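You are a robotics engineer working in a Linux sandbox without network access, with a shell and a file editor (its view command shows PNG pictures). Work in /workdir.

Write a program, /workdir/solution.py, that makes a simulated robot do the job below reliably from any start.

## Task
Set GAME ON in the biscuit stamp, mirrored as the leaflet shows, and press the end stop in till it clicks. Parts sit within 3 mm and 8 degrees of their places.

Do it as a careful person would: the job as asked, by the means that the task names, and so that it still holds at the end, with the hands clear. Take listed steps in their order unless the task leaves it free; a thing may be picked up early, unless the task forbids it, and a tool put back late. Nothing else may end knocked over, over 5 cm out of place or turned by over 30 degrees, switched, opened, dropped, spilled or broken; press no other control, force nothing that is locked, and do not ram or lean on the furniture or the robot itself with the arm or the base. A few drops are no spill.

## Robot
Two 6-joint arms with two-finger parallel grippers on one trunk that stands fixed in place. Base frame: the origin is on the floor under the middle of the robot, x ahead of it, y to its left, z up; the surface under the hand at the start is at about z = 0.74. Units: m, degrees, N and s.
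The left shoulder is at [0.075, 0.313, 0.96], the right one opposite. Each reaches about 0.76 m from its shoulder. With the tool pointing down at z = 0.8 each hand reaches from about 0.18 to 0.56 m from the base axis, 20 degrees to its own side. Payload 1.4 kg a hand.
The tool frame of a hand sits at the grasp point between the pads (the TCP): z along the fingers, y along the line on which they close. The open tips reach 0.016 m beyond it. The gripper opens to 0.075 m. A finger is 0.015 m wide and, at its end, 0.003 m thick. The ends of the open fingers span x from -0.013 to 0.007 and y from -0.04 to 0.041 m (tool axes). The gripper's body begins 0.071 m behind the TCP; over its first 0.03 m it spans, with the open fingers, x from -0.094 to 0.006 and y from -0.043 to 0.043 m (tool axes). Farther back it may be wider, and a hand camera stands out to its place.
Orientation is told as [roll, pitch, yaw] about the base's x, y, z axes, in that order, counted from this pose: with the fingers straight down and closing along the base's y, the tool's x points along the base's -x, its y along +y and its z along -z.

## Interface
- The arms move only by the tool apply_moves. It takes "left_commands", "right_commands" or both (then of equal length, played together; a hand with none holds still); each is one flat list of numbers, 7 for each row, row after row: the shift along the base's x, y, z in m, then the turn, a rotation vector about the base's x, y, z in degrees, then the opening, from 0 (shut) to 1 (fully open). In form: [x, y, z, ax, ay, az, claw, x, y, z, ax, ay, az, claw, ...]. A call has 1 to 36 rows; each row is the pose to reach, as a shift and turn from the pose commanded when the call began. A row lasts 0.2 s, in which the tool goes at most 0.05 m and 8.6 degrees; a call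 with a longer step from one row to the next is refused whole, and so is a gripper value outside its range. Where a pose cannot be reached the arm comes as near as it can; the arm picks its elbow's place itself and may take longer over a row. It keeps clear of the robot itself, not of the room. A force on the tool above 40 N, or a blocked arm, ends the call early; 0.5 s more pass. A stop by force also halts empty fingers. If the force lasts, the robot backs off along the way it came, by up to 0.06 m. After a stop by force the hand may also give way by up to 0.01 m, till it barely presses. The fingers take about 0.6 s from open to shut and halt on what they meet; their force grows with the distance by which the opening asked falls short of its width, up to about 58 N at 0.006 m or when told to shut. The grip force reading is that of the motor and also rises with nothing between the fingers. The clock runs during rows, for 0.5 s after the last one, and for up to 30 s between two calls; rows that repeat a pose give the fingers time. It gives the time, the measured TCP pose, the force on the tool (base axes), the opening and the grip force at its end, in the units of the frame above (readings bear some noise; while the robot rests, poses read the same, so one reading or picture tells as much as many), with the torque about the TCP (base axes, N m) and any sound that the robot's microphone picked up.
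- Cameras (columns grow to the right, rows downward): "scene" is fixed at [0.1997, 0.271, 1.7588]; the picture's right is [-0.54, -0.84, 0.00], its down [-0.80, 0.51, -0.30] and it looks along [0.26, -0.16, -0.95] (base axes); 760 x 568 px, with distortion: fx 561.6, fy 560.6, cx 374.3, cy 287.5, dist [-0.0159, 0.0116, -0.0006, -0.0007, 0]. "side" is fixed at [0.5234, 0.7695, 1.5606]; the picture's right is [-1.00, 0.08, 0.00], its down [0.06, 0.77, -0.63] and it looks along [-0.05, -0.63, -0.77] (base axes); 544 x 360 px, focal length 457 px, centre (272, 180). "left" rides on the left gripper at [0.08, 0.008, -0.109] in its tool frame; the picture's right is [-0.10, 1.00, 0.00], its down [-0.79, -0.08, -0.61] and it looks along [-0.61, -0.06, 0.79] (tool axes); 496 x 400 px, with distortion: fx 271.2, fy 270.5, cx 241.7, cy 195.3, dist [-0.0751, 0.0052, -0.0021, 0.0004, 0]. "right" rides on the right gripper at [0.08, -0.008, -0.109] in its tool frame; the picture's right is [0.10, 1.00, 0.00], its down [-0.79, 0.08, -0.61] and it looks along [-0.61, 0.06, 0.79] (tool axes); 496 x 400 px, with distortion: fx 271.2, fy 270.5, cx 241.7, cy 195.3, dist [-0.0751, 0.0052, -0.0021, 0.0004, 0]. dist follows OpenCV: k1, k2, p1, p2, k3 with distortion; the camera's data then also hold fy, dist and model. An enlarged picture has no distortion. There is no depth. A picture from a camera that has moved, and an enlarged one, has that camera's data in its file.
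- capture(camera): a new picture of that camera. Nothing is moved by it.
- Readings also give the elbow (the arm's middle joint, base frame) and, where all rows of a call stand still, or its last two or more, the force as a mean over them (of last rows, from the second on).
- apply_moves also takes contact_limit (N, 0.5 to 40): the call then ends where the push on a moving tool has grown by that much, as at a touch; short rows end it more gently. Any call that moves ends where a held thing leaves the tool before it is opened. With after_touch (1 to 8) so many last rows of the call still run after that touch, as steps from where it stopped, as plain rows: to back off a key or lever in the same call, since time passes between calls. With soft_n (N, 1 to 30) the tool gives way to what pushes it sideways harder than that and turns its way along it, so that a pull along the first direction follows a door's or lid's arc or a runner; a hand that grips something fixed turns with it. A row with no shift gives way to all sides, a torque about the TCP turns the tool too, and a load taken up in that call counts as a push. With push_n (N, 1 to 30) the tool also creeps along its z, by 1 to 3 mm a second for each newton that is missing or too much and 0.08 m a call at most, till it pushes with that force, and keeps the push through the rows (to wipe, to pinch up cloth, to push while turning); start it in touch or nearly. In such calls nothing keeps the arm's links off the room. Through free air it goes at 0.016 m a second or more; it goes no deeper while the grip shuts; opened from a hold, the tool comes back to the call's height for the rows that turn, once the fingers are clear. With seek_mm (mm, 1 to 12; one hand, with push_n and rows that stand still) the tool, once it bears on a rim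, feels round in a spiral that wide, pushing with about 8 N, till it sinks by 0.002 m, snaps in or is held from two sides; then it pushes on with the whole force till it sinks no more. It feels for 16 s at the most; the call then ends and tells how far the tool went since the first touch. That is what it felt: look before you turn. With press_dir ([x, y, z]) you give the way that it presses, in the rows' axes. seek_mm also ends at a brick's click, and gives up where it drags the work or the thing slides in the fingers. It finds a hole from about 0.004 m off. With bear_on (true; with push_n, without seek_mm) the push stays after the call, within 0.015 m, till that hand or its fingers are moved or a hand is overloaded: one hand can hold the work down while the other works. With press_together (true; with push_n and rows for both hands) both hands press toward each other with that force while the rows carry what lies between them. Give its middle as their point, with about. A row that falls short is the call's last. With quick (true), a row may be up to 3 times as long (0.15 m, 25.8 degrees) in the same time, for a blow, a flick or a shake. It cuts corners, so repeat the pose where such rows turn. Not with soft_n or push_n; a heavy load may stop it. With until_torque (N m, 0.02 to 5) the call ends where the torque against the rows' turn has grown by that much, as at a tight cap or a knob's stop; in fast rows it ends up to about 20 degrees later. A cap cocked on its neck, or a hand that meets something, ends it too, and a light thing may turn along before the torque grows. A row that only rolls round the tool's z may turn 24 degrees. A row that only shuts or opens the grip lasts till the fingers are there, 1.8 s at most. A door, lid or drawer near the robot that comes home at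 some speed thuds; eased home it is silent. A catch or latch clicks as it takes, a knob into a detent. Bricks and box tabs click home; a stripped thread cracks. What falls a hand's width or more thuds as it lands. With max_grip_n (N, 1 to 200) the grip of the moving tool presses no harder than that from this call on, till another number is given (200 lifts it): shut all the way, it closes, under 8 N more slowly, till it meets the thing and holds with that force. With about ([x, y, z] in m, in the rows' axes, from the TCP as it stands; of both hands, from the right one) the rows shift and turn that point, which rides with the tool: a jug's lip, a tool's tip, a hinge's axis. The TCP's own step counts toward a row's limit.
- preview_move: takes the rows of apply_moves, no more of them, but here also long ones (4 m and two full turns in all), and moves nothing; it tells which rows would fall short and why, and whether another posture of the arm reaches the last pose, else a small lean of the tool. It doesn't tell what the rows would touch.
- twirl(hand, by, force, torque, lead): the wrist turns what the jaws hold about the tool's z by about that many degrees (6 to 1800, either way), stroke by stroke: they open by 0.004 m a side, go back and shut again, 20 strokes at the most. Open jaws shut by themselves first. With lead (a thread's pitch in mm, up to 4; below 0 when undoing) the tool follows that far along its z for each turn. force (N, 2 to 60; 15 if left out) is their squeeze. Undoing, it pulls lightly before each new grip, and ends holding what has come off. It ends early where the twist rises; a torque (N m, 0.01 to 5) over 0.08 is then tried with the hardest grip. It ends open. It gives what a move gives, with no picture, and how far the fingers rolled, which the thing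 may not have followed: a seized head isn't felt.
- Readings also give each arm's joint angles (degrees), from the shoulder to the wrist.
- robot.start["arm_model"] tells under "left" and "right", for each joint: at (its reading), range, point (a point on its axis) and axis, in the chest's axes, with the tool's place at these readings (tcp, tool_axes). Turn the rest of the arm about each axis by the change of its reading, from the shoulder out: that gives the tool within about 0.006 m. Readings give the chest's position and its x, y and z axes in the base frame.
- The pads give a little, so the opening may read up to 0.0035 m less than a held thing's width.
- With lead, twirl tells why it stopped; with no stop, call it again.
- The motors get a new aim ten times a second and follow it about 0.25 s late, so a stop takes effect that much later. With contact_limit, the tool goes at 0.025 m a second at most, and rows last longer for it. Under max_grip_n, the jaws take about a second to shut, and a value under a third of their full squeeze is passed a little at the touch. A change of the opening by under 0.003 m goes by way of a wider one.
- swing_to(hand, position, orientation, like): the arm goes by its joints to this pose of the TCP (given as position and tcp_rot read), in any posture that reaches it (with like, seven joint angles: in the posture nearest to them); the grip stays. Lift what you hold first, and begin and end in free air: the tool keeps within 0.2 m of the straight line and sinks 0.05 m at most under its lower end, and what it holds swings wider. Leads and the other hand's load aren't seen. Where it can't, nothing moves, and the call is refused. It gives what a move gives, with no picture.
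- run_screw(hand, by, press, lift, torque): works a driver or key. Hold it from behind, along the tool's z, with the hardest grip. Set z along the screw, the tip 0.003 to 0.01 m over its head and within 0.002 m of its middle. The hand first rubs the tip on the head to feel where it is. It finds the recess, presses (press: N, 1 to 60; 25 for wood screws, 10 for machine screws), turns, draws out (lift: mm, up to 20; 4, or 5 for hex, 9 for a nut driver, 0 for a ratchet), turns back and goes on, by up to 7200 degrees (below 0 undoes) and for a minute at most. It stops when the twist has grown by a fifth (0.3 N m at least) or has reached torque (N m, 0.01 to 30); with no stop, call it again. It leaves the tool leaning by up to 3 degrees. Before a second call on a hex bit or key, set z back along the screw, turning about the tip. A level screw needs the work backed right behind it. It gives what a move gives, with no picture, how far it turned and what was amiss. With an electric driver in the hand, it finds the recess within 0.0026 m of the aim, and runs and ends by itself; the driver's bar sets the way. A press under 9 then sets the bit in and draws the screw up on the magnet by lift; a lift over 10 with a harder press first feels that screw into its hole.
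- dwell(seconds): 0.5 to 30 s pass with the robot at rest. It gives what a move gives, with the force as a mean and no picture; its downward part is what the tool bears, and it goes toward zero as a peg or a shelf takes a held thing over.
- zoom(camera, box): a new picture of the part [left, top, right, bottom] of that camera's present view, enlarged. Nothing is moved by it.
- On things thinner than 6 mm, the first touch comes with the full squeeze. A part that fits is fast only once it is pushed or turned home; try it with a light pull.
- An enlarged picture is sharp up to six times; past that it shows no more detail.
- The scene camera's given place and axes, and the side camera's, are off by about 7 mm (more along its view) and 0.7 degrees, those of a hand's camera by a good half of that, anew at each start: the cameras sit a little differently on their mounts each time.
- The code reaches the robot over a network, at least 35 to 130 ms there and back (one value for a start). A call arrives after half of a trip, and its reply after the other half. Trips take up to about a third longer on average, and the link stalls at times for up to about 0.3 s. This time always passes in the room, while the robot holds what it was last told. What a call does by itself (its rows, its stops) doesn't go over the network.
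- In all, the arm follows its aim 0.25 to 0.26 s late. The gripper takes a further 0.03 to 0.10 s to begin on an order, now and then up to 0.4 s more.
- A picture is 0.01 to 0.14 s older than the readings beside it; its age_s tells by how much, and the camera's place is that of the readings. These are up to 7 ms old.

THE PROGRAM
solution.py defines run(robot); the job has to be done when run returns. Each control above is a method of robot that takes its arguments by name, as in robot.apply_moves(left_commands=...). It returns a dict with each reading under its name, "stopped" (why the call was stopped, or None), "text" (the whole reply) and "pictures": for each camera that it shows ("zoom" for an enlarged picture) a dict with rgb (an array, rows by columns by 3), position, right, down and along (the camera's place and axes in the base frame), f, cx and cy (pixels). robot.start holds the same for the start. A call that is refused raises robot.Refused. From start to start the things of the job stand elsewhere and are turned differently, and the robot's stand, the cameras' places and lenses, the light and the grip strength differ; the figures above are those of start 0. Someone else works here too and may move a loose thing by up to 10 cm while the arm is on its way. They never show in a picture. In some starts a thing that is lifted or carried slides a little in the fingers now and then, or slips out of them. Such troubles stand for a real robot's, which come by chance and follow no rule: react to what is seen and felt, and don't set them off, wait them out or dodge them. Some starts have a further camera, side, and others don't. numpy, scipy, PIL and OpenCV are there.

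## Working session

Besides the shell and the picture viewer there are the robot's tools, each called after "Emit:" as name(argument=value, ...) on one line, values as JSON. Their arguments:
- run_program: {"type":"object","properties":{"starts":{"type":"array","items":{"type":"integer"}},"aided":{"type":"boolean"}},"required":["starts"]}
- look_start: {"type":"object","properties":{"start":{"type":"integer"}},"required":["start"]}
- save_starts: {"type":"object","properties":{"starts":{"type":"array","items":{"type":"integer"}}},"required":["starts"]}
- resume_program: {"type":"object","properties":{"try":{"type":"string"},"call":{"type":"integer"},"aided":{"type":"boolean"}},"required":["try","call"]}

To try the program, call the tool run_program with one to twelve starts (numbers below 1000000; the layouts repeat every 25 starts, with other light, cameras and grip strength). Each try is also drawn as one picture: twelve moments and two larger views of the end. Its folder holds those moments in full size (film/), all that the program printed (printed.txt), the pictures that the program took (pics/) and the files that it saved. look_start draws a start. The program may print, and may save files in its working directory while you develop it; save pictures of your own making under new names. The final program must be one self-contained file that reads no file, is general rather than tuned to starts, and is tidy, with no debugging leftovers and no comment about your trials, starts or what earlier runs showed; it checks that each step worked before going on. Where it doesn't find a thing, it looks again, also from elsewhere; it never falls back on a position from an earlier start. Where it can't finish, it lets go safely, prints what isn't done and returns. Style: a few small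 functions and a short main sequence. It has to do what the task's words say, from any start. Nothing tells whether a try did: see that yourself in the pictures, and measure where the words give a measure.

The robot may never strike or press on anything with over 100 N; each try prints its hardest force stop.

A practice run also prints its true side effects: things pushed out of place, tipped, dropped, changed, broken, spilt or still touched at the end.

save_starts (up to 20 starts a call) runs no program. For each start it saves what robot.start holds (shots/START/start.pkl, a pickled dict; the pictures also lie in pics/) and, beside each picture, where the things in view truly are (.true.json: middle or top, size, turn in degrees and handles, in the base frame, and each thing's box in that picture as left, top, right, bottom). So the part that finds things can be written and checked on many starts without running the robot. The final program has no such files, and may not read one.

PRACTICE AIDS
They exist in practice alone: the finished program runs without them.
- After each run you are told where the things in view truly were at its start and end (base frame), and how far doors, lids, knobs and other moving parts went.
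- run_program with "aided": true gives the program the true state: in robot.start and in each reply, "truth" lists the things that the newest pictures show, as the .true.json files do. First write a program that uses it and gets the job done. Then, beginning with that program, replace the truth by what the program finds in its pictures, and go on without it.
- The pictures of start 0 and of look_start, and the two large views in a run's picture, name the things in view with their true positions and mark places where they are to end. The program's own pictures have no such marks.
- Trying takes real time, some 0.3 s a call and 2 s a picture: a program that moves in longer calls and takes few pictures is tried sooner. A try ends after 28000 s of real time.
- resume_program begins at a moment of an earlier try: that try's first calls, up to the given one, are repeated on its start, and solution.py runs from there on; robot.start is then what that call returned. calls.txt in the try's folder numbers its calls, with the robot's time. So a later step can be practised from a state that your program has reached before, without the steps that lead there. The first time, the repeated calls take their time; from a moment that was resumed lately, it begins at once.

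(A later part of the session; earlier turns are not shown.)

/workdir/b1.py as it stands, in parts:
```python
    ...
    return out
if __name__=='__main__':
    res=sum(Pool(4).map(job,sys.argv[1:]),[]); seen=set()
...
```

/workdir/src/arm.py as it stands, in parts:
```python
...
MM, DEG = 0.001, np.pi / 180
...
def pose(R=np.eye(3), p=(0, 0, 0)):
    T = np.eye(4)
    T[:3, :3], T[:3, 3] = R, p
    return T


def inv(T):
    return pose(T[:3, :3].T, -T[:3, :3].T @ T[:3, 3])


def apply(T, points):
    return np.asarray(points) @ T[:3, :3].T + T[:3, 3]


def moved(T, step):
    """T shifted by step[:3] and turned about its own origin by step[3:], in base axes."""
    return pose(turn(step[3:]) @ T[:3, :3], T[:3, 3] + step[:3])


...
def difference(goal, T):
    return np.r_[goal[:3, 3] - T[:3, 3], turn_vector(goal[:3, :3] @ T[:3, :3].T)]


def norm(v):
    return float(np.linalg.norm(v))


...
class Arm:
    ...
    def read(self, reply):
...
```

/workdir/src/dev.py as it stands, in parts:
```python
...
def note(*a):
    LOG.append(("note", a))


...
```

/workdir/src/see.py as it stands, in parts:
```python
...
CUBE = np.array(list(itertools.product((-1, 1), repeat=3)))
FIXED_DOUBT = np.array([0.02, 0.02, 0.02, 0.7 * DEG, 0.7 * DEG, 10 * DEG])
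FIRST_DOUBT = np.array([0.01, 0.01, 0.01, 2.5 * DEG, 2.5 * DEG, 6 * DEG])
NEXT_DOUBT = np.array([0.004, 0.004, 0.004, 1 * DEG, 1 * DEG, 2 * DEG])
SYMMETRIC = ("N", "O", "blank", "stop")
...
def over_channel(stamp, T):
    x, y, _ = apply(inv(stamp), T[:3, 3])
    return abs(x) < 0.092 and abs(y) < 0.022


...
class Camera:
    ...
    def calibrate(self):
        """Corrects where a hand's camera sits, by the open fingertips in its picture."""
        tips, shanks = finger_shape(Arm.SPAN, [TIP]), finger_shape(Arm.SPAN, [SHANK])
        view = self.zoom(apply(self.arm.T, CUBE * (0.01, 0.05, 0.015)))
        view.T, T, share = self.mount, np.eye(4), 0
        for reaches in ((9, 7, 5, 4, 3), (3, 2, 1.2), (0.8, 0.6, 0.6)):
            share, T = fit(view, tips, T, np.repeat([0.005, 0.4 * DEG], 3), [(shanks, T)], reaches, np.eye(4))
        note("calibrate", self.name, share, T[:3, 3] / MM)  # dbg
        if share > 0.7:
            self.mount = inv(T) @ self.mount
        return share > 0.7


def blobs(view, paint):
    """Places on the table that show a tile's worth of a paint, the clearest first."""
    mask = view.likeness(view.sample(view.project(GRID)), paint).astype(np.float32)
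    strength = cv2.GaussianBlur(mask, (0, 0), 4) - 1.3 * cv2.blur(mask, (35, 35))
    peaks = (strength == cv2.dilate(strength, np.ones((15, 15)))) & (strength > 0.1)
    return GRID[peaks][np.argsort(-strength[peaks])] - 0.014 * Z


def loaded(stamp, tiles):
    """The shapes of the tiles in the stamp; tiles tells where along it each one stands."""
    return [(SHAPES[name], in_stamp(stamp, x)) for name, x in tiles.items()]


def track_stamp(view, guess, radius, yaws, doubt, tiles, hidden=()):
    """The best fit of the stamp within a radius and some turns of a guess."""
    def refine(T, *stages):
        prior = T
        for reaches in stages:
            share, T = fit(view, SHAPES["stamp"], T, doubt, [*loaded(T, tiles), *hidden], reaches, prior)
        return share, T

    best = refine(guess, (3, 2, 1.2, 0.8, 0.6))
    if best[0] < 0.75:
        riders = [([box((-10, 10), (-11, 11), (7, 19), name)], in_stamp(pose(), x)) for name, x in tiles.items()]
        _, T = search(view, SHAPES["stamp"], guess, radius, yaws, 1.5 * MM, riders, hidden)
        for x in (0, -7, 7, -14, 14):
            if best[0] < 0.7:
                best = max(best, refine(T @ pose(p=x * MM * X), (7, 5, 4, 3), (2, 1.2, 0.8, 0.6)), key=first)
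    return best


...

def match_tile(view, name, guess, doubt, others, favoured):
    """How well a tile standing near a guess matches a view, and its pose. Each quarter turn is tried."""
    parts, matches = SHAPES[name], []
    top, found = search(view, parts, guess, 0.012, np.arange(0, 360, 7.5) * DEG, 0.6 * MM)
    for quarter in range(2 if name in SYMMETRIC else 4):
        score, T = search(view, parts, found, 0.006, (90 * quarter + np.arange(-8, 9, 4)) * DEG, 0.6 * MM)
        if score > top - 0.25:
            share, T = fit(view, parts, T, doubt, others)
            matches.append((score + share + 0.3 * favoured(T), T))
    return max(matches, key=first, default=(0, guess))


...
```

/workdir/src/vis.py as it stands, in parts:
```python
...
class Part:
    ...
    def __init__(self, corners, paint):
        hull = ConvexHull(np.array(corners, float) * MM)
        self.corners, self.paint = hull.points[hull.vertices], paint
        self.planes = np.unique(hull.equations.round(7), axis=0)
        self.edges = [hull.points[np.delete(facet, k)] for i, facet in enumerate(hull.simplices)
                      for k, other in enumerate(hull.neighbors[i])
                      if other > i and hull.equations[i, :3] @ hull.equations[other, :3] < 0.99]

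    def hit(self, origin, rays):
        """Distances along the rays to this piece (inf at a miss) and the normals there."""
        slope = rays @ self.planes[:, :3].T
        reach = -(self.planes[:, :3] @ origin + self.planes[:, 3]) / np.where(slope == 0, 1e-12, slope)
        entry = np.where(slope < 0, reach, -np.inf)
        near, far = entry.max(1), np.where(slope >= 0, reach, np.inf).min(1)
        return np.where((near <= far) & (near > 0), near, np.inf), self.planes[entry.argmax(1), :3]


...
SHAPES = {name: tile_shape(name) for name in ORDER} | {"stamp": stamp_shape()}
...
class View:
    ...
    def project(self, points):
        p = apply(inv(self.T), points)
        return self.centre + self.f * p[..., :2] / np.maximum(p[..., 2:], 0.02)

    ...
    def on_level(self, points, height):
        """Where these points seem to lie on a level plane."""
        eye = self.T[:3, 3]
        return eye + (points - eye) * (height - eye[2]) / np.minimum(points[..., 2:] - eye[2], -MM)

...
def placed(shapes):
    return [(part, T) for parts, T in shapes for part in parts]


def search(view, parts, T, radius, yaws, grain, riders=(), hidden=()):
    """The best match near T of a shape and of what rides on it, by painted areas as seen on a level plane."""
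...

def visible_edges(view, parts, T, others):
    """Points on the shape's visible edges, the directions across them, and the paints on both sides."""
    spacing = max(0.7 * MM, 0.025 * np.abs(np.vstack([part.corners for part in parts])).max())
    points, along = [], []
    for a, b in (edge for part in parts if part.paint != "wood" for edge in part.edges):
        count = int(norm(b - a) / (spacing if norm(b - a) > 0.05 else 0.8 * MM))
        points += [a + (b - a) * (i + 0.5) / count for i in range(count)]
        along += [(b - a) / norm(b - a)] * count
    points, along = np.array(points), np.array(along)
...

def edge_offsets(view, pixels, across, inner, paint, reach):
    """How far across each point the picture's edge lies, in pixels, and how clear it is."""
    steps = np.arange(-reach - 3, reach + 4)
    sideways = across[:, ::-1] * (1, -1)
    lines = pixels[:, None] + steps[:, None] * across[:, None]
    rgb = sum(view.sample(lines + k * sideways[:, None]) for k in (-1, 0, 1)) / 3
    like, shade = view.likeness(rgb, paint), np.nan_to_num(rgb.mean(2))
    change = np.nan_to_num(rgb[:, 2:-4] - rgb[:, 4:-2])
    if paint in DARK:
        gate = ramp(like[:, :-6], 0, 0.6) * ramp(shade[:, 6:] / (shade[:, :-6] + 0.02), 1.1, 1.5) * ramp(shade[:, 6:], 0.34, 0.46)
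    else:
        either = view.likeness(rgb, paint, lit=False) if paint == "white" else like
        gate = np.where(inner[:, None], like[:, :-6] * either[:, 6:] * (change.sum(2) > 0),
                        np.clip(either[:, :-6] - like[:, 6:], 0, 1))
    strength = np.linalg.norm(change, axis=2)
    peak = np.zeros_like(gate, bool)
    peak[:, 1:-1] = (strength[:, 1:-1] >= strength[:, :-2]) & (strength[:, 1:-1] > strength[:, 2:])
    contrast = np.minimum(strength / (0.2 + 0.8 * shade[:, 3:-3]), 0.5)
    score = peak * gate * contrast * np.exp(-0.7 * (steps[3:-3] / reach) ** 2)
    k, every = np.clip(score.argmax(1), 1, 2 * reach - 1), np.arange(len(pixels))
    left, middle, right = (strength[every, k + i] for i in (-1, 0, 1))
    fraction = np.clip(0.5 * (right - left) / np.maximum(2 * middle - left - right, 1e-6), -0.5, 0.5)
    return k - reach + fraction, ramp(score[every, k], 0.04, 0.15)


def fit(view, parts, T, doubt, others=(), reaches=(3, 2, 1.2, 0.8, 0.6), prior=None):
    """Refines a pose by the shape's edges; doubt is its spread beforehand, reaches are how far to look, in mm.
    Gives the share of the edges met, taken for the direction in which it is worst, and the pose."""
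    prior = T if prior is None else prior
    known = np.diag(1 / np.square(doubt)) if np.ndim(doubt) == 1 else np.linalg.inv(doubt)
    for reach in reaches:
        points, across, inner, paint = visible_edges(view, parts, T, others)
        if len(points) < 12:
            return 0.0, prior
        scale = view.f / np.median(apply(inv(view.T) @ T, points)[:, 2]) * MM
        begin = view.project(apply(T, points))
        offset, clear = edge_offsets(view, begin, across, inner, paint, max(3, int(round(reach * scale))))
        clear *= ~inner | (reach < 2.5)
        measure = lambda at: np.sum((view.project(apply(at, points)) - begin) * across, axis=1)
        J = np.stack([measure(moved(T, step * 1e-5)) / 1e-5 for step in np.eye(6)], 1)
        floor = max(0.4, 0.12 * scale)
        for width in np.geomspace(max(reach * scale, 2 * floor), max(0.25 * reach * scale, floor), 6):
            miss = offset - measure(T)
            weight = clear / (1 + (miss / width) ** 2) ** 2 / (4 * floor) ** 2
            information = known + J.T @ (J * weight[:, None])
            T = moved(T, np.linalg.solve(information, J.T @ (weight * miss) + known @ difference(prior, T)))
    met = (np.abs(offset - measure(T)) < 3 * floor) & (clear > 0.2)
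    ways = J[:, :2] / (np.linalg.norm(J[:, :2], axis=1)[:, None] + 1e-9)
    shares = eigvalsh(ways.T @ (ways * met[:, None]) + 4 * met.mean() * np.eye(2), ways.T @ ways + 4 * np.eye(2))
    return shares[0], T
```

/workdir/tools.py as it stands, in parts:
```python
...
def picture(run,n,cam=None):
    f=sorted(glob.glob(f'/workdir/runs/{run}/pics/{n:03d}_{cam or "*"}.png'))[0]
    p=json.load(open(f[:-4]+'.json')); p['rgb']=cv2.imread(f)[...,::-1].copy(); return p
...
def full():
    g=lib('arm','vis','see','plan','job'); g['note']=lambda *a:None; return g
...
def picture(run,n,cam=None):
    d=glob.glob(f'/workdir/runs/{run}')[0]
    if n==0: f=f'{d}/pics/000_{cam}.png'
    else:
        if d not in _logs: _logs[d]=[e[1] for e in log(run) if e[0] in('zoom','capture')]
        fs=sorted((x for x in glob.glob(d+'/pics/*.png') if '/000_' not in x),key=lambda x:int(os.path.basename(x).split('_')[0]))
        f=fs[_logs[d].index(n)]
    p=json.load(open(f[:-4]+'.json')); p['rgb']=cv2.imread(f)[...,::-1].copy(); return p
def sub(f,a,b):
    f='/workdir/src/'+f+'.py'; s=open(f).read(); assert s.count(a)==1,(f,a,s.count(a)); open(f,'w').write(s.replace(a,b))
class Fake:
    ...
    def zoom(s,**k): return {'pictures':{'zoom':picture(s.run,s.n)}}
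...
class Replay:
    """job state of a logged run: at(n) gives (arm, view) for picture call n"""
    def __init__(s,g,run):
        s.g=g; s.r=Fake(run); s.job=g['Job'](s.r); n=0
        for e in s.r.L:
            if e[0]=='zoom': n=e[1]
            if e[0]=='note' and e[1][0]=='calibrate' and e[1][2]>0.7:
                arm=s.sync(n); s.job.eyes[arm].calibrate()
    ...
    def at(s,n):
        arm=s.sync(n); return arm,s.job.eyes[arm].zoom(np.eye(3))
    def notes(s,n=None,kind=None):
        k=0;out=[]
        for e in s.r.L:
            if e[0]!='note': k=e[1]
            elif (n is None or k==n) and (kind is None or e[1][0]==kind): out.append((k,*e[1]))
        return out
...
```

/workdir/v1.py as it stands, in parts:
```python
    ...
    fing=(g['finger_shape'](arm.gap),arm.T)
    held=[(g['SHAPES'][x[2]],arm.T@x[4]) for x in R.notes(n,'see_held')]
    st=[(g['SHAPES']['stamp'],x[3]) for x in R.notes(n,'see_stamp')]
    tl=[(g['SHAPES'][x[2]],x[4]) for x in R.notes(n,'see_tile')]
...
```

View /workdir/pics/a.png

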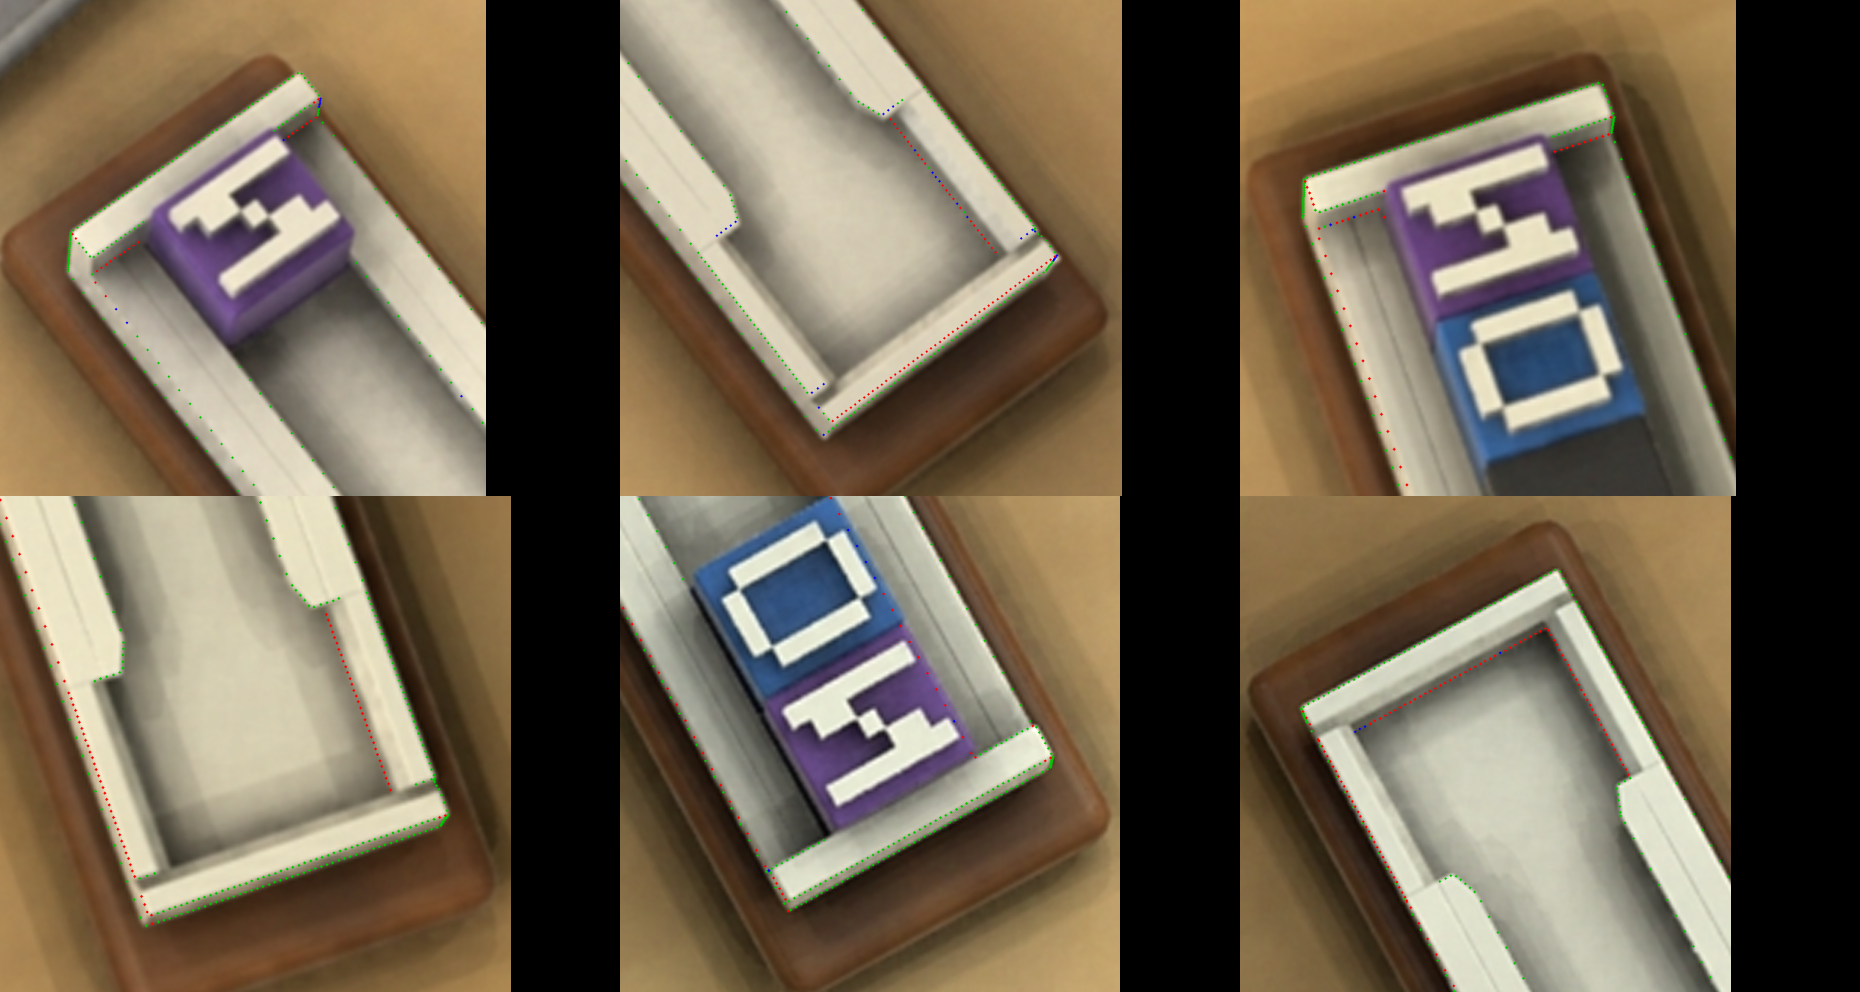

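```bash
cd /workdir && python3 - <<'EOF'
from tools import *
sub('vis','''        self.edges = [hull.points[np.delete(facet, k)] for i, facet in enumerate(hull.simplices)
                      for k, other in enumerate(hull.neighbors[i])
                      if other > i and hull.equations[i, :3] @ hull.equations[other, :3] < 0.99]
''','''        edges = [hull.points[np.delete(facet, k)] for i, facet in enumerate(hull.simplices)
                 for k, other in enumerate(hull.neighbors[i])
                 if other > i and hull.equations[i, :3] @ hull.equations[other, :3] < 0.99]
        counts = [int(norm(b - a) / (2 * MM if norm(b - a) > 0.05 else 0.8 * MM)) for a, b in edges]
        self.marks = np.array([(a + (b - a) * (i + 0.5) / count, (b - a) / norm(b - a))
                               for (a, b), count in zip(edges, counts) for i in range(count)])
''')
sub('vis','''        slope = rays @ self.planes[:, :3].T
        reach = -(self.planes[:, :3] @ origin + self.planes[:, 3]) / np.where(slope == 0, 1e-12, slope)
        entry = np.where(slope < 0, reach, -np.inf)
        near, far = entry.max(1), np.where(slope >= 0, reach, np.inf).min(1)
        return np.where((near <= far) & (near > 0), near, np.inf), self.planes[entry.argmax(1), :3]
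''','''        slope = self.planes[:, :3] @ rays.T + 1e-12
        reach = -(self.planes[:, :3] @ origin + self.planes[:, 3])[:, None] / slope
        entry = np.where(slope < 0, reach, -np.inf)
        near, far = entry.max(0), np.where(slope > 0, reach, np.inf).min(0)
        return np.where((near <= far) & (near > 0), near, np.inf), self.planes[entry.argmax(0), 2]
''')
sub('vis','"""Distances along the rays to this piece (inf at a miss) and the normals there."""','"""Distances along the rays to this piece (inf at a miss) and how much it faces up there."""')
s=open('src/vis.py').read()
a=s.index('def visible_edges'); b=s.index('def edge_offsets')
s=s[:a]+'''def first_hits(view, pieces, pixels):
    """For each pixel: how far off the first piece is, which one it is (-1 for none), and how much it faces up."""
    rays, count = view.rays(pixels), len(pixels)
    ranges, which, up = np.full(count, 9.0), np.full(count, -1), np.zeros(count)
    for k, (part, T) in enumerate(pieces):
        outline = view.project(apply(T, part.corners))
        near = np.flatnonzero(np.all((pixels > outline.min(0) - 1) & (pixels < outline.max(0) + 1), axis=1))
        distance, facing = part.hit(apply(inv(T), view.T[:3, 3]), rays[near] @ T[:3, :3])
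        closer = distance < ranges[near]
        ranges[near[closer]], which[near[closer]], up[near[closer]] = distance[closer], k, facing[closer]
    return ranges, which, up


def visible_edges(view, parts, T, others):
    """Points on the visible edges of a shape's main paint, the ways out across them, and which ones are inner edges."""
    main = next(part.paint for part in parts if part.paint != "wood")
    points, along = np.vstack([part.marks for part in parts if part.paint != "wood"]).transpose(1, 0, 2)
    pixels = view.project(apply(T, points))
    across = (view.project(apply(T, points + along * MM)) - pixels)[:, ::-1] * (1, -1)
    across /= np.linalg.norm(across, axis=1)[:, None] + 1e-9
    depth = apply(inv(view.T) @ T, points)[:, 2]
    aside = across * (0.03 * MM * view.f / depth)[:, None]
    hits = first_hits(view, placed([(parts, T), *others]), np.vstack([pixels - aside, pixels + aside, pixels]))
    ranges, which, up = (values.reshape(3, -1) for values in hits)
    hidden = (which >= len(parts)) & ((ranges < depth + 1 * MM) | (main == "white"))
    inside = np.all((pixels > 3) & (pixels < np.array(view.rgb.shape[1::-1]) - 4), axis=1) & (depth > 0.03)
    seen = inside & (ranges[2] > depth - 0.02 * MM) & ~hidden[0] & ~hidden[1]
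    a, b, _ = np.isin(which, [k for k, part in enumerate(parts) if part.paint == main])
    jump = np.abs(ranges[0] - ranges[1]) > 2 * MM
    top_a = np.where(jump, ranges[0] < ranges[1], up[0] > up[1])
    inner = a & b & (main == "white") & (jump | (np.abs(up[0] - up[1]) > 0.5)) & (np.where(top_a, up[0], up[1]) > 0.99)
    keep, flip = seen & ((a != b) | inner), np.where(inner, ~top_a, b)
    return points[keep], np.where(flip[:, None], -across, across)[keep], inner[keep], main


'''+s[b:]
open('src/vis.py','w').write(s)
sub('vis','''    ways = J[:, :2] / (np.linalg.norm(J[:, :2], axis=1)[:, None] + 1e-9)
''','''    ways = J[:, :2] / (np.linalg.norm(J[:, :2], axis=1)[:, None] + 1e-9) * np.where(inner, 0.4, 1)[:, None]
''')
EOF
cat > p1.py <<'EOF'
from tools import *
import time,cProfile,pstats
g=full(); MM,DEG=g['MM'],g['DEG']; ims=[]; pr=cProfile.Profile()
for run,n in (('010_start25',73),('010_start30',310),('010_start26',170)):
    R=Replay(g,run); st=[x for x in R.notes(None,'survey') if x[0]>=n][0]
    view=g['View'](picture(run,n)); done={o:g['slot'](o) for o in g['ORDER'][:g['ORDER'].index(st[2])]}
    t=time.time(); pr.enable(); sh,T=g['track_stamp'](view,st[3],0.02,np.arange(-6,7,1.5)*DEG,g['FIXED_DOUBT'],done); pr.disable(); print(sh,time.time()-t)
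pstats.Stats(pr).sort_stats('tottime').print_stats(8)
EOF
python3 p1.py | tail -22 | cut -c1-130
```

```text
0.8493535010627072 0.2170267105102539
0.9104035987279124 0.2962369918823242
0.8900648974191049 0.28466010093688965
         54561 function calls (54558 primitive calls) in 0.798 seconds

   Ordered by: internal time
   List reduced from 194 to 8 due to restriction <8>

   ncalls  tottime  percall  cumtime  percall filename:lineno(function)
     3750    0.235    0.000    0.235    0.000 {method 'reduce' of 'numpy.ufunc' objects}
       15    0.127    0.008    0.423    0.028 lib:428(first_hits)
       30    0.103    0.003    0.236    0.008 lib:371(likeness)
      600    0.079    0.000    0.116    0.000 lib:248(hit)
     2286    0.026    0.000    0.027    0.000 lib:32(apply)
      615    0.023    0.000    0.023    0.000 {method 'argmax' of 'numpy.ndarray' objects}
      828    0.016    0.000    0.039    0.000 lib:351(project)
      270    0.015    0.000    0.015    0.000 {Rodrigues}
```

```bash
cd /workdir && python3 - <<'EOF'
from tools import *
s=open('src/see.py').read()
s=s[:s.index('def match_tile')]+'''def match_tile(view, name, guess, doubt, others, known):
    """How well a tile standing near a guess matches a view, and its pose. A known turn is favoured."""
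    def match(T, radius, yaw):
        score, T = search(view, SHAPES[name], T, radius, (yaw + np.arange(-8, 9, 4)) * DEG, 0.6 * MM)
        share, T = fit(view, SHAPES[name], T, doubt, others)
        return score + share, T

    score, T = match(guess, 0.012, 0) if known else (0, guess)
    if score > 1.2:
        return score + 0.4, T
    _, found = search(view, SHAPES[name], guess, 0.012, np.arange(0, 360, 7.5) * DEG, 0.6 * MM)
    return max([(score + 0.4, T)] + [match(found, 0.006, yaw) for yaw in range(0, 180 if name in SYMMETRIC else 360, 90)], key=first)


def find_tile(camera, name, stamp, tiles, last):
    """A tile's pose, on the table or in the stamp, or None. It is looked for first where it was left."""
    others = [(SHAPES["stamp"], stamp), *loaded(stamp, {other: x for other, x in tiles.items() if other != name})]
    guesses = [] if last is None else [last]
    for place in blobs(camera.wide, name)[:5]:
        higher = pose(stamp[:3, :3], camera.wide.on_level(place + 0.014 * Z, stamp[2, 3] + 0.031) - 0.014 * Z)
        guess = higher if over_channel(stamp, higher) else pose(p=place)
        guesses += [guess] * (last is None or norm((guess - last)[:2, 3]) > 0.008)
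    best = (0.9, None)
    for guess in guesses:
        doubt = FIXED_DOUBT * (1, 1, 0.05 if over_channel(stamp, guess) else 0.2, 1, 1, 1)
        known = guess is last or name in tiles and over_channel(stamp, guess)
        match = match_tile(camera.zoom(apply(guess, CUBE * 0.03)), name, guess, doubt, others, known)
        note("tile", camera.name, name, *match)  # dbg
        best = max(best, match, key=first)
        if best[0] > 1.3:
            break
    return best[1]


def track_held(view, name, tool, T, others, settled):
    """The share of a held tile's edges that are met, and its pose: T, unless a free fit is clearly better."""
    axes = np.kron(np.eye(2), tool[:3, :3])
    doubt = lambda slide, spin: axes @ np.diag(np.square([slide, 0.3 * MM, slide, 0.4 * DEG, spin, 0.4 * DEG])) @ axes.T
    share, near = fit(view, SHAPES[name], T, doubt(0.1 * MM, 0.2 * DEG) if settled else doubt(1 * MM, 1 * DEG), others,
                      (0.6,) if settled else (3, 2, 1.2, 0.8, 0.6))
    best = (share + 0.2, share, T if settled else near)
    for spin in (0, -15, 15) if share < 0.6 else ():
        start = moved(T, np.r_[0, 0, 0, spin * DEG * tool[:3, 1]])
        share, far = fit(view, SHAPES[name], start, doubt(3 * MM, 8 * DEG), others, (7, 5, 4, 3, 2, 1.2, 0.8, 0.6))
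        best = max(best, (share * (share > 0.55), share, far), key=first)
    return best[1:]
'''
open('src/see.py','w').write(s)
EOF
cat > b2.py <<'EOF'
# benchmark: hand-camera stamp and held-tile fits on logged zooms
from tools import *
import sys
from multiprocessing import Pool
cv2.setNumThreads(1)
g=full(); MM,DEG=g['MM'],g['DEG']; pose,turn,Z,inv,apply,moved,difference=[g[k] for k in('pose','turn','Z','inv','apply','moved','difference')]
def job(run):
    R=Replay(g,run); out=[]; rng=np.random.default_rng(0); sv=R.notes(None,'survey'); held={x[0]:x for x in R.notes(None,'see_held')}
    print(run,'calibrated',[round(x[3],2) for x in R.notes(None,'calibrate')],flush=True)
    grips=R.notes(None,'gap'); ref={}
    for i,x in enumerate(R.notes(None,'see_stamp')):
        n=x[0]; s=[v for v in sv if v[0]<=n][-1]; name=s[2]; arm,view=R.at(n)
        first=not [y for y in R.notes(None,'see_stamp') if s[0]<y[0]<n]
        if i%2 and not first and name not in('blank','A'): continue
        tiles={o:g['slot'](o) for o in g['ORDER'][:g['ORDER'].index(name)]}; hid=[(g['finger_shape'](arm.gap),arm.T)]
        isheld=arm.gap>0.01
        if isheld:
            k=[y[0] for y in grips if y[0]<n][-1]
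            if k not in ref:
                if n not in held: continue
                G=held[n][4]; sh,T=g['track_held'](view,name,arm.T,arm.T@G,hid+[(g['SHAPES']['stamp'],x[3])],False); ref[k]=inv(arm.T)@T
            hid2=hid+[(g['SHAPES'][name],arm.T@ref[k])]
        else:
            b=apply(inv(s[3]),s[4][:3,3])[0]; tiles[name]=min(b,max(apply(inv(x[3]),arm.T[:3,3])[0]-0.014,g['slot'](name))) if arm.T[2,3]<0.795 else b; hid2=hid
        res=[]
        for t in range(2):
            e=rng.uniform(-1,1,6)*(([.018,.018,.008,2*DEG,2*DEG,4*DEG]) if first else [.004,.004,.002,.7*DEG,.7*DEG,1*DEG])
            res.append(g['track_stamp'](view,moved(x[3],e),0.035 if first else 0.012,np.arange(-8,9,2)*DEG if first else np.arange(-2,3,2)*DEG,g['FIRST_DOUBT'] if first else g['NEXT_DOUBT'],tiles,hid2))
        bay=lambda T:apply(T,(min(tiles.get(name,0.07),.07),0,.02)); loc=lambda v:(v@x[3][:3,:3]/MM).round(1)
        line=[run[-2:],n,name,'F' if first else '-','H' if isheld else '-','old %.2f'%x[2],[round(r[0],2) for r in res],loc(bay(res[0][1])-bay(x[3])),loc(bay(res[1][1])-bay(res[0][1]))]
        bad=min(r[0] for r in res)<0.65 or np.abs(line[-1]).max()>1.0 or np.abs(line[-2]).max()>2
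        if isheld:
            best=max(res,key=g['first'])[1]
            sh,T=g['track_held'](view,name,arm.T,arm.T@ref[k],hid+[(g['SHAPES']['stamp'],best)],True); d=difference(inv(arm.T)@T,ref[k])/([MM]*3+[DEG]*3)
            line+=['held %.2f'%sh,d.round(1) if np.abs(d).max()>.01 else '']; bad|=sh<0.45 or np.abs(d).max()>.01
        out.append((bad,line))
    return out
if __name__=='__main__':
    res=sum(Pool(2).map(job,sys.argv[1:]),[])
    for b,l in res:
        if b: print(*l)
    print(len(res),'median share',np.median([min(l[6]) for b,l in res]))
EOF
time OMP_NUM_THREADS=1 python3 b2.py 010_start25 010_start26 010_start30 010_start32
```

```text
010_start26 calibrated [np.float64(0.78), np.float64(0.87)]
010_start25 calibrated [np.float64(0.87), np.float64(0.84)]
010_start30 calibrated [np.float64(0.88), np.float64(0.82)]
010_start32 calibrated [np.float64(0.87), np.float64(0.88)]
25 64 N - - old 0.92 [np.float64(0.93), np.float64(0.83)] [-0.  0.  0.] [-2.9 -2.   7.7]
25 121 O - - old 0.91 [np.float64(0.96), np.float64(0.73)] [-0.  -0.   0.2] [-1.5 -1.7  7.1]
25 148 blank - H old 0.81 [np.float64(0.7), np.float64(0.7)] [ 5.8 -0.   0. ] [ 0.4 -0.  -0. ] held 0.65 
25 153 blank - H old 0.69 [np.float64(0.59), np.float64(0.61)] [-1.6 -0.   0.2] [ 0.4  0.  -0.1] held 0.25 
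25 160 blank F H old 0.86 [np.float64(0.95), np.float64(0.95)] [-0.6  0.   0.2] [ 0.6 -0.  -0.2] held 0.85 [-0.5  0.   2.8  0.  -3.2  0. ]
25 162 blank - H old 0.93 [np.float64(0.98), np.float64(0.98)] [-0.  0.  0.] [ 0.1 -0.  -0. ] held 0.80 [-0.3  0.1  2.7 -0.  -3.7  0.1]
25 167 blank - H old 0.93 [np.float64(0.61), np.float64(0.59)] [-0.2 -0.   0.1] [ 0.3 -0.  -0. ] held 0.07 
25 172 blank - H old 0.88 [np.float64(0.96), np.float64(0.96)] [0.2 0.  0. ] [ 0.1 -0.  -0. ] held 0.08 
25 176 blank - H old 0.90 [np.float64(0.7), np.float64(0.96)] [-7.3 -0.   0. ] [ 7.2  0.  -0. ] held 0.79 [-0.5  0.1  3.  -0.  -4.3  0.1]
25 181 blank - H old 0.91 [np.float64(0.66), np.float64(0.73)] [-0.5  0.   0.1] [ 0.4  0.  -0.3] held 0.07 
25 189 blank - H old 0.27 [np.float64(0.36), np.float64(0.4)] [-0.9 -0.9  0. ] [ 3.2  0.2 -0.5] held 0.76 [ 2.6  0.   3.5  0.1 12.2 -0.1]
25 240 blank - H old 0.52 [np.float64(0.71), np.float64(0.72)] [ 0.1  0.7 -0.2] [-0.1 -0.6  0.2] held 0.40 
25 247 blank F H old 0.83 [np.float64(0.79), np.float64(0.78)] [-0.1 -1.5  1. ] [ 0.1  1.2 -0.8] held 0.80 
25 284 blank - H old 0.89 [np.float64(0.93), np.float64(0.92)] [ 0.   0.1 -0. ] [-0.  -0.1  0.1] held 0.42 
26 49 N F - old 0.91 [np.float64(0.93), np.float64(0.95)] [ 0.8  4.2 -3.4] [ 0.   0.1 -0.1]
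26 57 N - - old 0.78 [np.float64(0.8), np.float64(0.8)] [ 0.8  3.9 -3.3] [ 0.1  0.  -0.1]
26 61 N - - old 0.88 [np.float64(0.8), np.float64(0.8)] [ 1.   4.  -3.5] [ 0. -0.  0.]
26 65 N - - old 0.94 [np.float64(0.94), np.float64(0.94)] [ 1.   4.  -3.4] [ 0.  0. -0.]
26 76 N F - old 0.86 [np.float64(0.84), np.float64(0.84)] [ 1.2  3.9 -3.3] [-0. -0.  0.]
26 78 N - - old 0.84 [np.float64(0.81), np.float64(0.81)] [ 1.2  3.8 -3.1] [ 0.1  0.1 -0.3]
26 94 N F - old 0.72 [np.float64(0.96), np.float64(0.9)] [ 3.2  2.8 -3.2] [ 0.   0.  -0.1]
26 103 N - - old 0.46 [np.float64(0.83), np.float64(0.84)] [-19.9   2.7  -3.4] [ 0. -0.  0.]
26 126 O F H old 0.81 [np.float64(0.93), np.float64(0.93)] [-3.9 -1.4 -3.5] [-0.   0.  -0.1] held 0.66 
26 128 O - H old 0.84 [np.float64(0.91), np.float64(0.91)] [-3.9 -1.3 -3.5] [ 0. -0.  0.] held 0.76 
26 138 O - H old 0.89 [np.float64(0.95), np.float64(0.95)] [-3.8 -1.2 -3.5] [-0.  0. -0.] held 0.71 
26 147 O F - old 0.83 [np.float64(0.88), np.float64(0.88)] [-2.   4.  -3.4] [ 0. -0.  0.]
26 149 O - - old 0.88 [np.float64(0.88), np.float64(0.89)] [-1.8  3.8 -3.1] [-0.  -0.1  0.2]
26 156 O - - old 1.00 [np.float64(0.97), np.float64(0.97)] [-1.7  3.8 -3.1] [ 0. -0.  0.]
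26 160 O - - old 0.96 [np.float64(0.97), np.float64(0.88)] [-1.7  3.8 -3.1] [-0.2  0.2 -0.4]
26 187 blank F H old 0.85 [np.float64(0.85), np.float64(0.89)] [-1.4  5.1 -1.3] [ 0.1  0.2 -0.2] held 0.09 
26 217 blank F H old 0.81 [np.float64(0.93), np.float64(0.94)] [-3.9 -1.4 -3.4] [-0.  0. -0.] held 0.06 
26 219 blank - H old 0.89 [np.float64(0.92), np.float64(0.92)] [-3.9 -1.3 -3.4] [-0. -0. -0.] held 0.10 
26 224 blank - H old 0.94 [np.float64(0.97), np.float64(0.97)] [-3.9 -1.3 -3.4] [-0. -0. -0.] held 0.11 
26 227 blank - H old 0.86 [np.float64(0.93), np.float64(0.93)] [-3.9 -1.2 -3.5] [0. 0. 0.] held 0.16 
26 233 blank - H old 0.86 [np.float64(0.93), np.float64(0.93)] [-3.9 -1.1 -3.5] [ 0. -0.  0.] held 0.11 
26 263 blank F H old 0.79 [np.float64(0.93), np.float64(0.93)] [-3.9 -1.4 -3.4] [-0.   0.  -0.1] held 0.15 
26 265 blank - H old 0.90 [np.float64(0.95), np.float64(0.95)] [-3.9 -1.3 -3.6] [ 0.  -0.   0.1] held 0.13 
26 268 blank - H old 0.91 [np.float64(0.94), np.float64(0.94)] [-3.9 -1.3 -3.5] [ 0.  -0.   0.1] held 0.28 
26 271 blank - H old 0.86 [np.float64(0.94), np.float64(0.94)] [-3.8 -1.2 -3.6] [ 0. -0.  0.] held 0.28 
26 276 blank - H old 0.92 [np.float64(0.96), np.float64(0.96)] [-3.8 -1.1 -3.6] [-0.   0.  -0.1] held 0.15 
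30 23 N F H old 0.86 [np.float64(0.93), np.float64(0.93)] [ 7.  -0.5  7.8] [ 0. -0.  0.] held 0.70 
30 27 N - H old 0.92 [np.float64(0.94), np.float64(0.94)] [ 7.  -0.8  7.8] [0. 0. 0.] held 0.71 
30 42 N F - old 0.87 [np.float64(0.89), np.float64(0.89)] [0.9 4.6 9.4] [ 0. -0. -0.]
30 50 N - - old 0.83 [np.float64(0.88), np.float64(0.89)] [0.7 4.8 9.6] [ 0.2 -0.2 -0.3]
30 54 N - - old 0.85 [np.float64(0.82), np.float64(0.82)] [0.8 4.7 9.3] [0. 0. 0.]
30 58 N - - old 0.76 [np.float64(0.87), np.float64(0.87)] [0.8 4.2 8.1] [0. 0. 0.]
30 101 O F - old 0.88 [np.float64(0.89), np.float64(0.89)] [0.1 4.3 9.9] [-0.  0.  0.]
30 103 O - - old 0.88 [np.float64(0.88), np.float64(0.88)] [0.1 4.3 9.6] [-0.   0.1  0.2]
30 110 O - - old 0.84 [np.float64(0.89), np.float64(0.89)] [0.3 4.4 9.4] [ 0. -0. -0.]
30 114 O - - old 0.87 [np.float64(0.86), np.float64(0.86)] [0.2 4.2 9.4] [0.  0.  0.1]
30 182 blank F H old 0.81 [np.float64(0.91), np.float64(0.91)] [ 4.  -0.6  9.7] [-0.  0. -0.] held 0.66 
30 184 blank - H old 0.92 [np.float64(0.96), np.float64(0.96)] [ 3.9 -0.7  9.7] [-0. -0. -0.] held 0.68 
30 187 blank - H old 0.92 [np.float64(0.97), np.float64(0.97)] [ 3.9 -0.8  9.6] [-0.  -0.  -0.1] held 0.68 
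30 194 blank - H old 0.90 [np.float64(0.94), np.float64(0.94)] [ 3.9 -0.7  9.6] [0. 0. 0.] held 0.49 
30 206 blank F - old 0.96 [np.float64(0.96), np.float64(0.96)] [0.9 4.5 9.7] [ 0.  -0.  -0.1]
30 208 blank - - old 0.95 [np.float64(0.97), np.float64(0.97)] [0.9 4.4 9.3] [-0.  0.  0.]
30 216 blank - - old 0.81 [np.float64(0.9), np.float64(0.9)] [0.8 4.7 9.7] [ 0.1 -0.1 -0.1]
30 218 blank - - old 0.81 [np.float64(0.91), np.float64(0.91)] [1.  4.5 9.2] [-0.   0.1  0.1]
30 220 blank - - old 0.83 [np.float64(0.83), np.float64(0.83)] [1.1 4.6 9.3] [ 0.1 -0.1 -0.1]
30 222 blank - - old 0.82 [np.float64(0.87), np.float64(0.81)] [0.9 4.4 9.3] [0.  0.  0.1]
30 270 E F H old 0.82 [np.float64(0.93), np.float64(0.93)] [ 3.9 -0.6  9.7] [0.  0.  0.1] held 0.71 
30 274 E - H old 0.93 [np.float64(0.97), np.float64(0.97)] [ 3.9 -0.8  9.7] [-0.  -0.  -0.1] held 0.87 
30 289 E F - old 0.95 [np.float64(0.95), np.float64(0.95)] [-0.6  3.7  9.8] [-0.   0.1  0.1]
30 296 E - - old 0.86 [np.float64(0.89), np.float64(0.89)] [-0.5  3.9  9.6] [-0.3  0.1  0.3]
30 300 E - - old 0.82 [np.float64(0.5), np.float64(0.58)] [-13.1   3.9  10. ] [16.9 -0.7 -2.1]
30 342 M - H old 0.83 [np.float64(0.78), np.float64(0.79)] [-0. -0.  0.] [0. 0. 0.] held 0.81 [ 0.2  0.1 -1.  -0.   0.   0.1]
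30 354 M - H old 0.88 [np.float64(0.92), np.float64(0.92)] [-0. -0.  0.] [-0. -0. -0.] held 0.72 [ 0.1  0.1 -0.7  0.   0.5  0. ]
30 364 M F - old 0.95 [np.float64(0.96), np.float64(0.96)] [-0.7  3.7  9.8] [ 0. -0. -0.]
30 366 M - - old 0.95 [np.float64(0.91), np.float64(0.97)] [-0.9  3.9 10. ] [ 0.  -0.1 -0.1]
30 373 M - - old 0.77 [np.float64(0.88), np.float64(0.88)] [-0.7  3.8  9.7] [ 0.1 -0.  -0.1]
30 397 A F H old 0.82 [np.float64(0.84), np.float64(0.62)] [0.7 5.3 9.5] [0.4 0.5 1. ] held 0.30 
30 404 A F H old 0.82 [np.float64(0.83), np.float64(0.83)] [0.7 5.  9.3] [ 0. -0. -0.] held 0.28 
30 432 A F H old 0.82 [np.float64(0.93), np.float64(0.93)] [ 4.  -0.5  9.7] [ 0. -0. -0.] held 0.27 
30 434 A - H old 0.81 [np.float64(0.91), np.float64(0.9)] [ 3.9 -0.8  9.6] [-0.  0.  0.] held 0.59 [ 4.8  0.4 -9.3  0.1  0.   0. ]
30 437 A - H old 0.85 [np.float64(0.9), np.float64(0.9)] [ 3.8 -0.8  9.6] [-0. -0.  0.] held 0.01 
30 443 A - H old 0.83 [np.float64(0.88), np.float64(0.88)] [ 3.8 -0.8  9.7] [-0. -0. -0.] held 0.02 
30 453 A F - old 0.62 [np.float64(0.89), np.float64(0.88)] [21.1  3.8  9.7] [ 0.1 -0.1 -0.3]
30 455 A - - old 0.68 [np.float64(0.97), np.float64(0.97)] [18.1  3.9  9.7] [ 0. -0. -0.]
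30 466 A - - old 0.61 [np.float64(0.96), np.float64(0.96)] [17.3  4.1  9.7] [ 0.  0. -0.]
30 468 A - - old 0.67 [np.float64(0.57), np.float64(0.55)] [7.8 3.  7.7] [ 0.7 -0.2 -0.4]
30 479 A F - old 0.67 [np.float64(0.98), np.float64(0.98)] [27.6  3.6  9.4] [ 0.1 -0.1 -0.2]
30 481 A - - old 0.70 [np.float64(0.54), np.float64(0.97)] [-0.8  4.   9.9] [29.7 -0.2 -0.5]
30 491 A - - old 0.66 [np.float64(0.63), np.float64(0.63)] [1.5 3.9 9.4] [-0.2  0.1  0.2]
30 493 A - - old 0.70 [np.float64(0.53), np.float64(0.53)] [-0.6  3.9  9.5] [ 0.2 -0.  -0.1]
30 505 A F - old 0.68 [np.float64(0.9), np.float64(0.9)] [25.7  3.6  9.4] [-0.1  0.1  0.2]
30 507 A - - old 0.71 [np.float64(0.46), np.float64(0.58)] [-0.7  4.  10. ] [27.2 -0.2 -0.4]
30 515 A - - old 0.67 [np.float64(0.45), np.float64(0.45)] [-9.4  3.9  9.6] [ 0. -0. -0.]
30 517 A - - old 0.68 [np.float64(0.45), np.float64(0.45)] [-0.8  4.1  9.7] [-11.3  -0.   -0. ]
32 162 blank - H old 0.63 [np.float64(0.6), np.float64(0.59)] [-0.2 -1.   0.4] [ 0.1  0.4 -0.1] held 0.92 [ 1.1  0.   0.5 -0.  -2.8 -0. ]
32 167 blank - H old 0.68 [np.float64(0.7), np.float64(0.7)] [-0.  -0.2  0.1] [-0.  -0.1  0. ] held 0.92 [ 1.2  0.   0.3 -0.  -2.3 -0. ]
32 172 blank - H old 0.90 [np.float64(0.92), np.float64(0.92)] [-0.  -0.2  0.1] [ 0. -0. -0.] held 0.92 [ 1.  -0.1  0.6  0.1 -2.6  0. ]
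32 175 blank - H old 0.91 [np.float64(0.92), np.float64(0.92)] [-0.  -0.1  0.1] [-0.  -0.1  0.1] held 0.92 [ 0.8 -0.1  0.8  0.  -3.   0. ]
32 181 blank - H old 0.87 [np.float64(0.94), np.float64(0.94)] [ 0.   0.1 -0. ] [-0.  -0.2  0.1] held 0.80 [ 0.7 -0.1 -0.8  0.1  9.9  0.1]
32 183 blank - H old 0.70 [np.float64(0.63), np.float64(0.57)] [-0.2 -1.1  0.6] [-0.1 -0.4  0.2] held 0.91 [ 1.6  0.1 -0.3  0.  -0.7 -0.1]
32 188 blank - H old 0.90 [np.float64(0.93), np.float64(0.93)] [ 0.   0.1 -0.1] [-0.1 -0.3  0.2] held 0.93 [ 1.2 -0.   0.3  0.1 -1.3  0. ]
32 192 blank - H old 0.91 [np.float64(0.92), np.float64(0.92)] [-0.  -0.1  0.1] [-0. -0.  0.] held 0.90 [ 1.  -0.1  0.5  0.1 -1.5 -0. ]
32 199 blank - H old 0.88 [np.float64(0.94), np.float64(0.94)] [ 0.   0.1 -0.1] [-0.  -0.2  0.1] held 0.77 [ 0.  -0.1 -0.6  0.1 13.9  0.1]
158 median share 0.91
real	4m53.485s
user	7m19.135s
sys	0m1.218s
```

```bash
cd /workdir && cat > b3.py <<'EOF'
from tools import *
import sys
g=full(); got=[]; g['note']=lambda *a:got.append(a)
for run in sys.argv[1:]:
    got.clear(); R=Replay(g,run); old=[x for x in R.notes(None,'calibrate') if x[3]>0.7]
    print(run,*['| old %.2f %s new %.2f %s'%(o[3],o[4].round(1),n[2],n[3].round(1)) for o,n in zip(old,got)])
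EOF
python3 b3.py 010_start25 010_start26 010_start30 010_start32 009_start10 009_start7 008_start1 008_start4
```

```text
010_start25 | old 0.87 [-3.9 -0.7  4.9] new 0.77 [-3.9 -0.7  4.9] | old 0.84 [-1.9  4.5  2. ] new 0.80 [-1.9  4.5  1.9]
010_start26 | old 0.78 [-3.9  1.1  3.5] new 0.60 [-3.9  1.1  3.5] | old 0.87 [-3.7 -0.7  3.8] new 0.85 [-3.7 -0.7  3.8]
010_start30 | old 0.88 [-3.2 -0.2  4.5] new 0.86 [-3.2 -0.2  4.5] | old 0.82 [  3.2   0.8 -10. ] new 0.69 [  3.2   0.8 -10. ]
010_start32 | old 0.87 [-1.5 -2.5  2.3] new 0.85 [-1.5 -2.5  2.3] | old 0.88 [2.1 0.3 1.6] new 0.86 [2.1 0.3 1.6]
009_start10 | old 0.85 [-0.6 -4.3  1.2] new 0.84 [-0.6 -4.3  1.2] | old 0.83 [ 1.  -2.6 -8.5] new 0.79 [ 1.  -2.6 -8.5]
009_start7 | old 0.89 [-1.7 -3.3  0.7] new 0.87 [-1.7 -3.3  0.7] | old 0.87 [-1.2  2.  -1.1] new 0.85 [-1.2  2.  -1.1]
008_start1 | old 0.75 [-1.1 -1.7 -5.1] new 0.64 [-1.1 -1.7 -5.1] | old 0.84 [-1.   4.6 -2.9] new 0.81 [-1.   4.6 -2.9]
008_start4 | old 0.89 [-4.1  0.9  3.3] new 0.85 [-4.2  1.   3.3] | old 0.77 [-0.5 -3.3 -5.5] new 0.77 [-0.3 -3.4 -6.2]
```

```bash
cd /workdir && sed -i 's/share > 0.7:/share > 0.52:/; s/return share > 0.7/return share > 0.52/' src/see.py && sed -i "s/\[round(r\[0\],2) for r in res\]/[round(float(r[0]),2) for r in res]/; /calibrated/d" b2.py && time OMP_NUM_THREADS=1 python3 b2.py 010_start26 010_start30
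```

```text
26 103 N - - old 0.46 [0.84, 0.84] [-23.3   0.1  -0.1] [ 0. -0.  0.]
26 227 blank - H old 0.86 [0.94, 0.94] [ 0.  0. -0.] [ 0. -0.  0.] held 0.36 
26 276 blank - H old 0.92 [0.94, 0.94] [ 0. -0.  0.] [-0.   0.  -0.1] held 0.65 [ 0.9 -0.1 -2.4  0.  -4.7 -0. ]
30 342 M - H old 0.83 [0.78, 0.79] [-0. -0.  0.] [0. 0. 0.] held 0.81 [ 0.2  0.1 -1.  -0.   0.   0.1]
30 354 M - H old 0.88 [0.92, 0.92] [-0. -0.  0.] [-0. -0. -0.] held 0.72 [ 0.1  0.1 -0.7  0.   0.5  0. ]
30 397 A F H old 0.82 [0.88, 0.83] [-0.1  0.2  0.4] [ 0. -0. -0.] held 0.42 
30 453 A F - old 0.62 [0.88, 0.88] [21.7 -0.  -0. ] [ 0.1 -0.1 -0.3]
30 455 A - - old 0.68 [0.97, 0.97] [18.8 -0.  -0. ] [ 0.  -0.  -0.1]
30 466 A - - old 0.61 [0.96, 0.97] [17.8  0.   0.1] [-0.1  0.   0.1]
30 468 A - - old 0.67 [0.54, 0.54] [6.1 0.3 0.7] [ 3.  -1.3 -2.9]
30 479 A F - old 0.67 [0.98, 0.98] [28.2 -0.2 -0.3] [ 0.1 -0.1 -0.2]
30 481 A - - old 0.70 [0.57, 0.59] [-0.2  0.2  0.5] [ 0.1 -0.1 -0.2]
30 491 A - - old 0.66 [0.63, 0.59] [ 2.2 -0.1 -0.3] [-0.3  0.1  0.3]
30 493 A - - old 0.70 [0.52, 0.52] [-0.1  0.1  0.1] [0.  0.  0.1]
30 505 A F - old 0.68 [0.9, 0.9] [26.2 -0.2 -0.4] [-0.1  0.1  0.1]
30 507 A - - old 0.71 [0.46, 0.46] [-0.1  0.2  0.4] [-0. -0. -0.]
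30 515 A - - old 0.67 [0.45, 0.45] [-9.   0.1  0.1] [ 0. -0. -0.]
30 517 A - - old 0.68 [0.48, 0.48] [-0.2  0.1  0.2] [-0.  0.  0.]
87 median share 0.92
real	2m35.524s
user	3m15.828s
sys	0m0.479s
```

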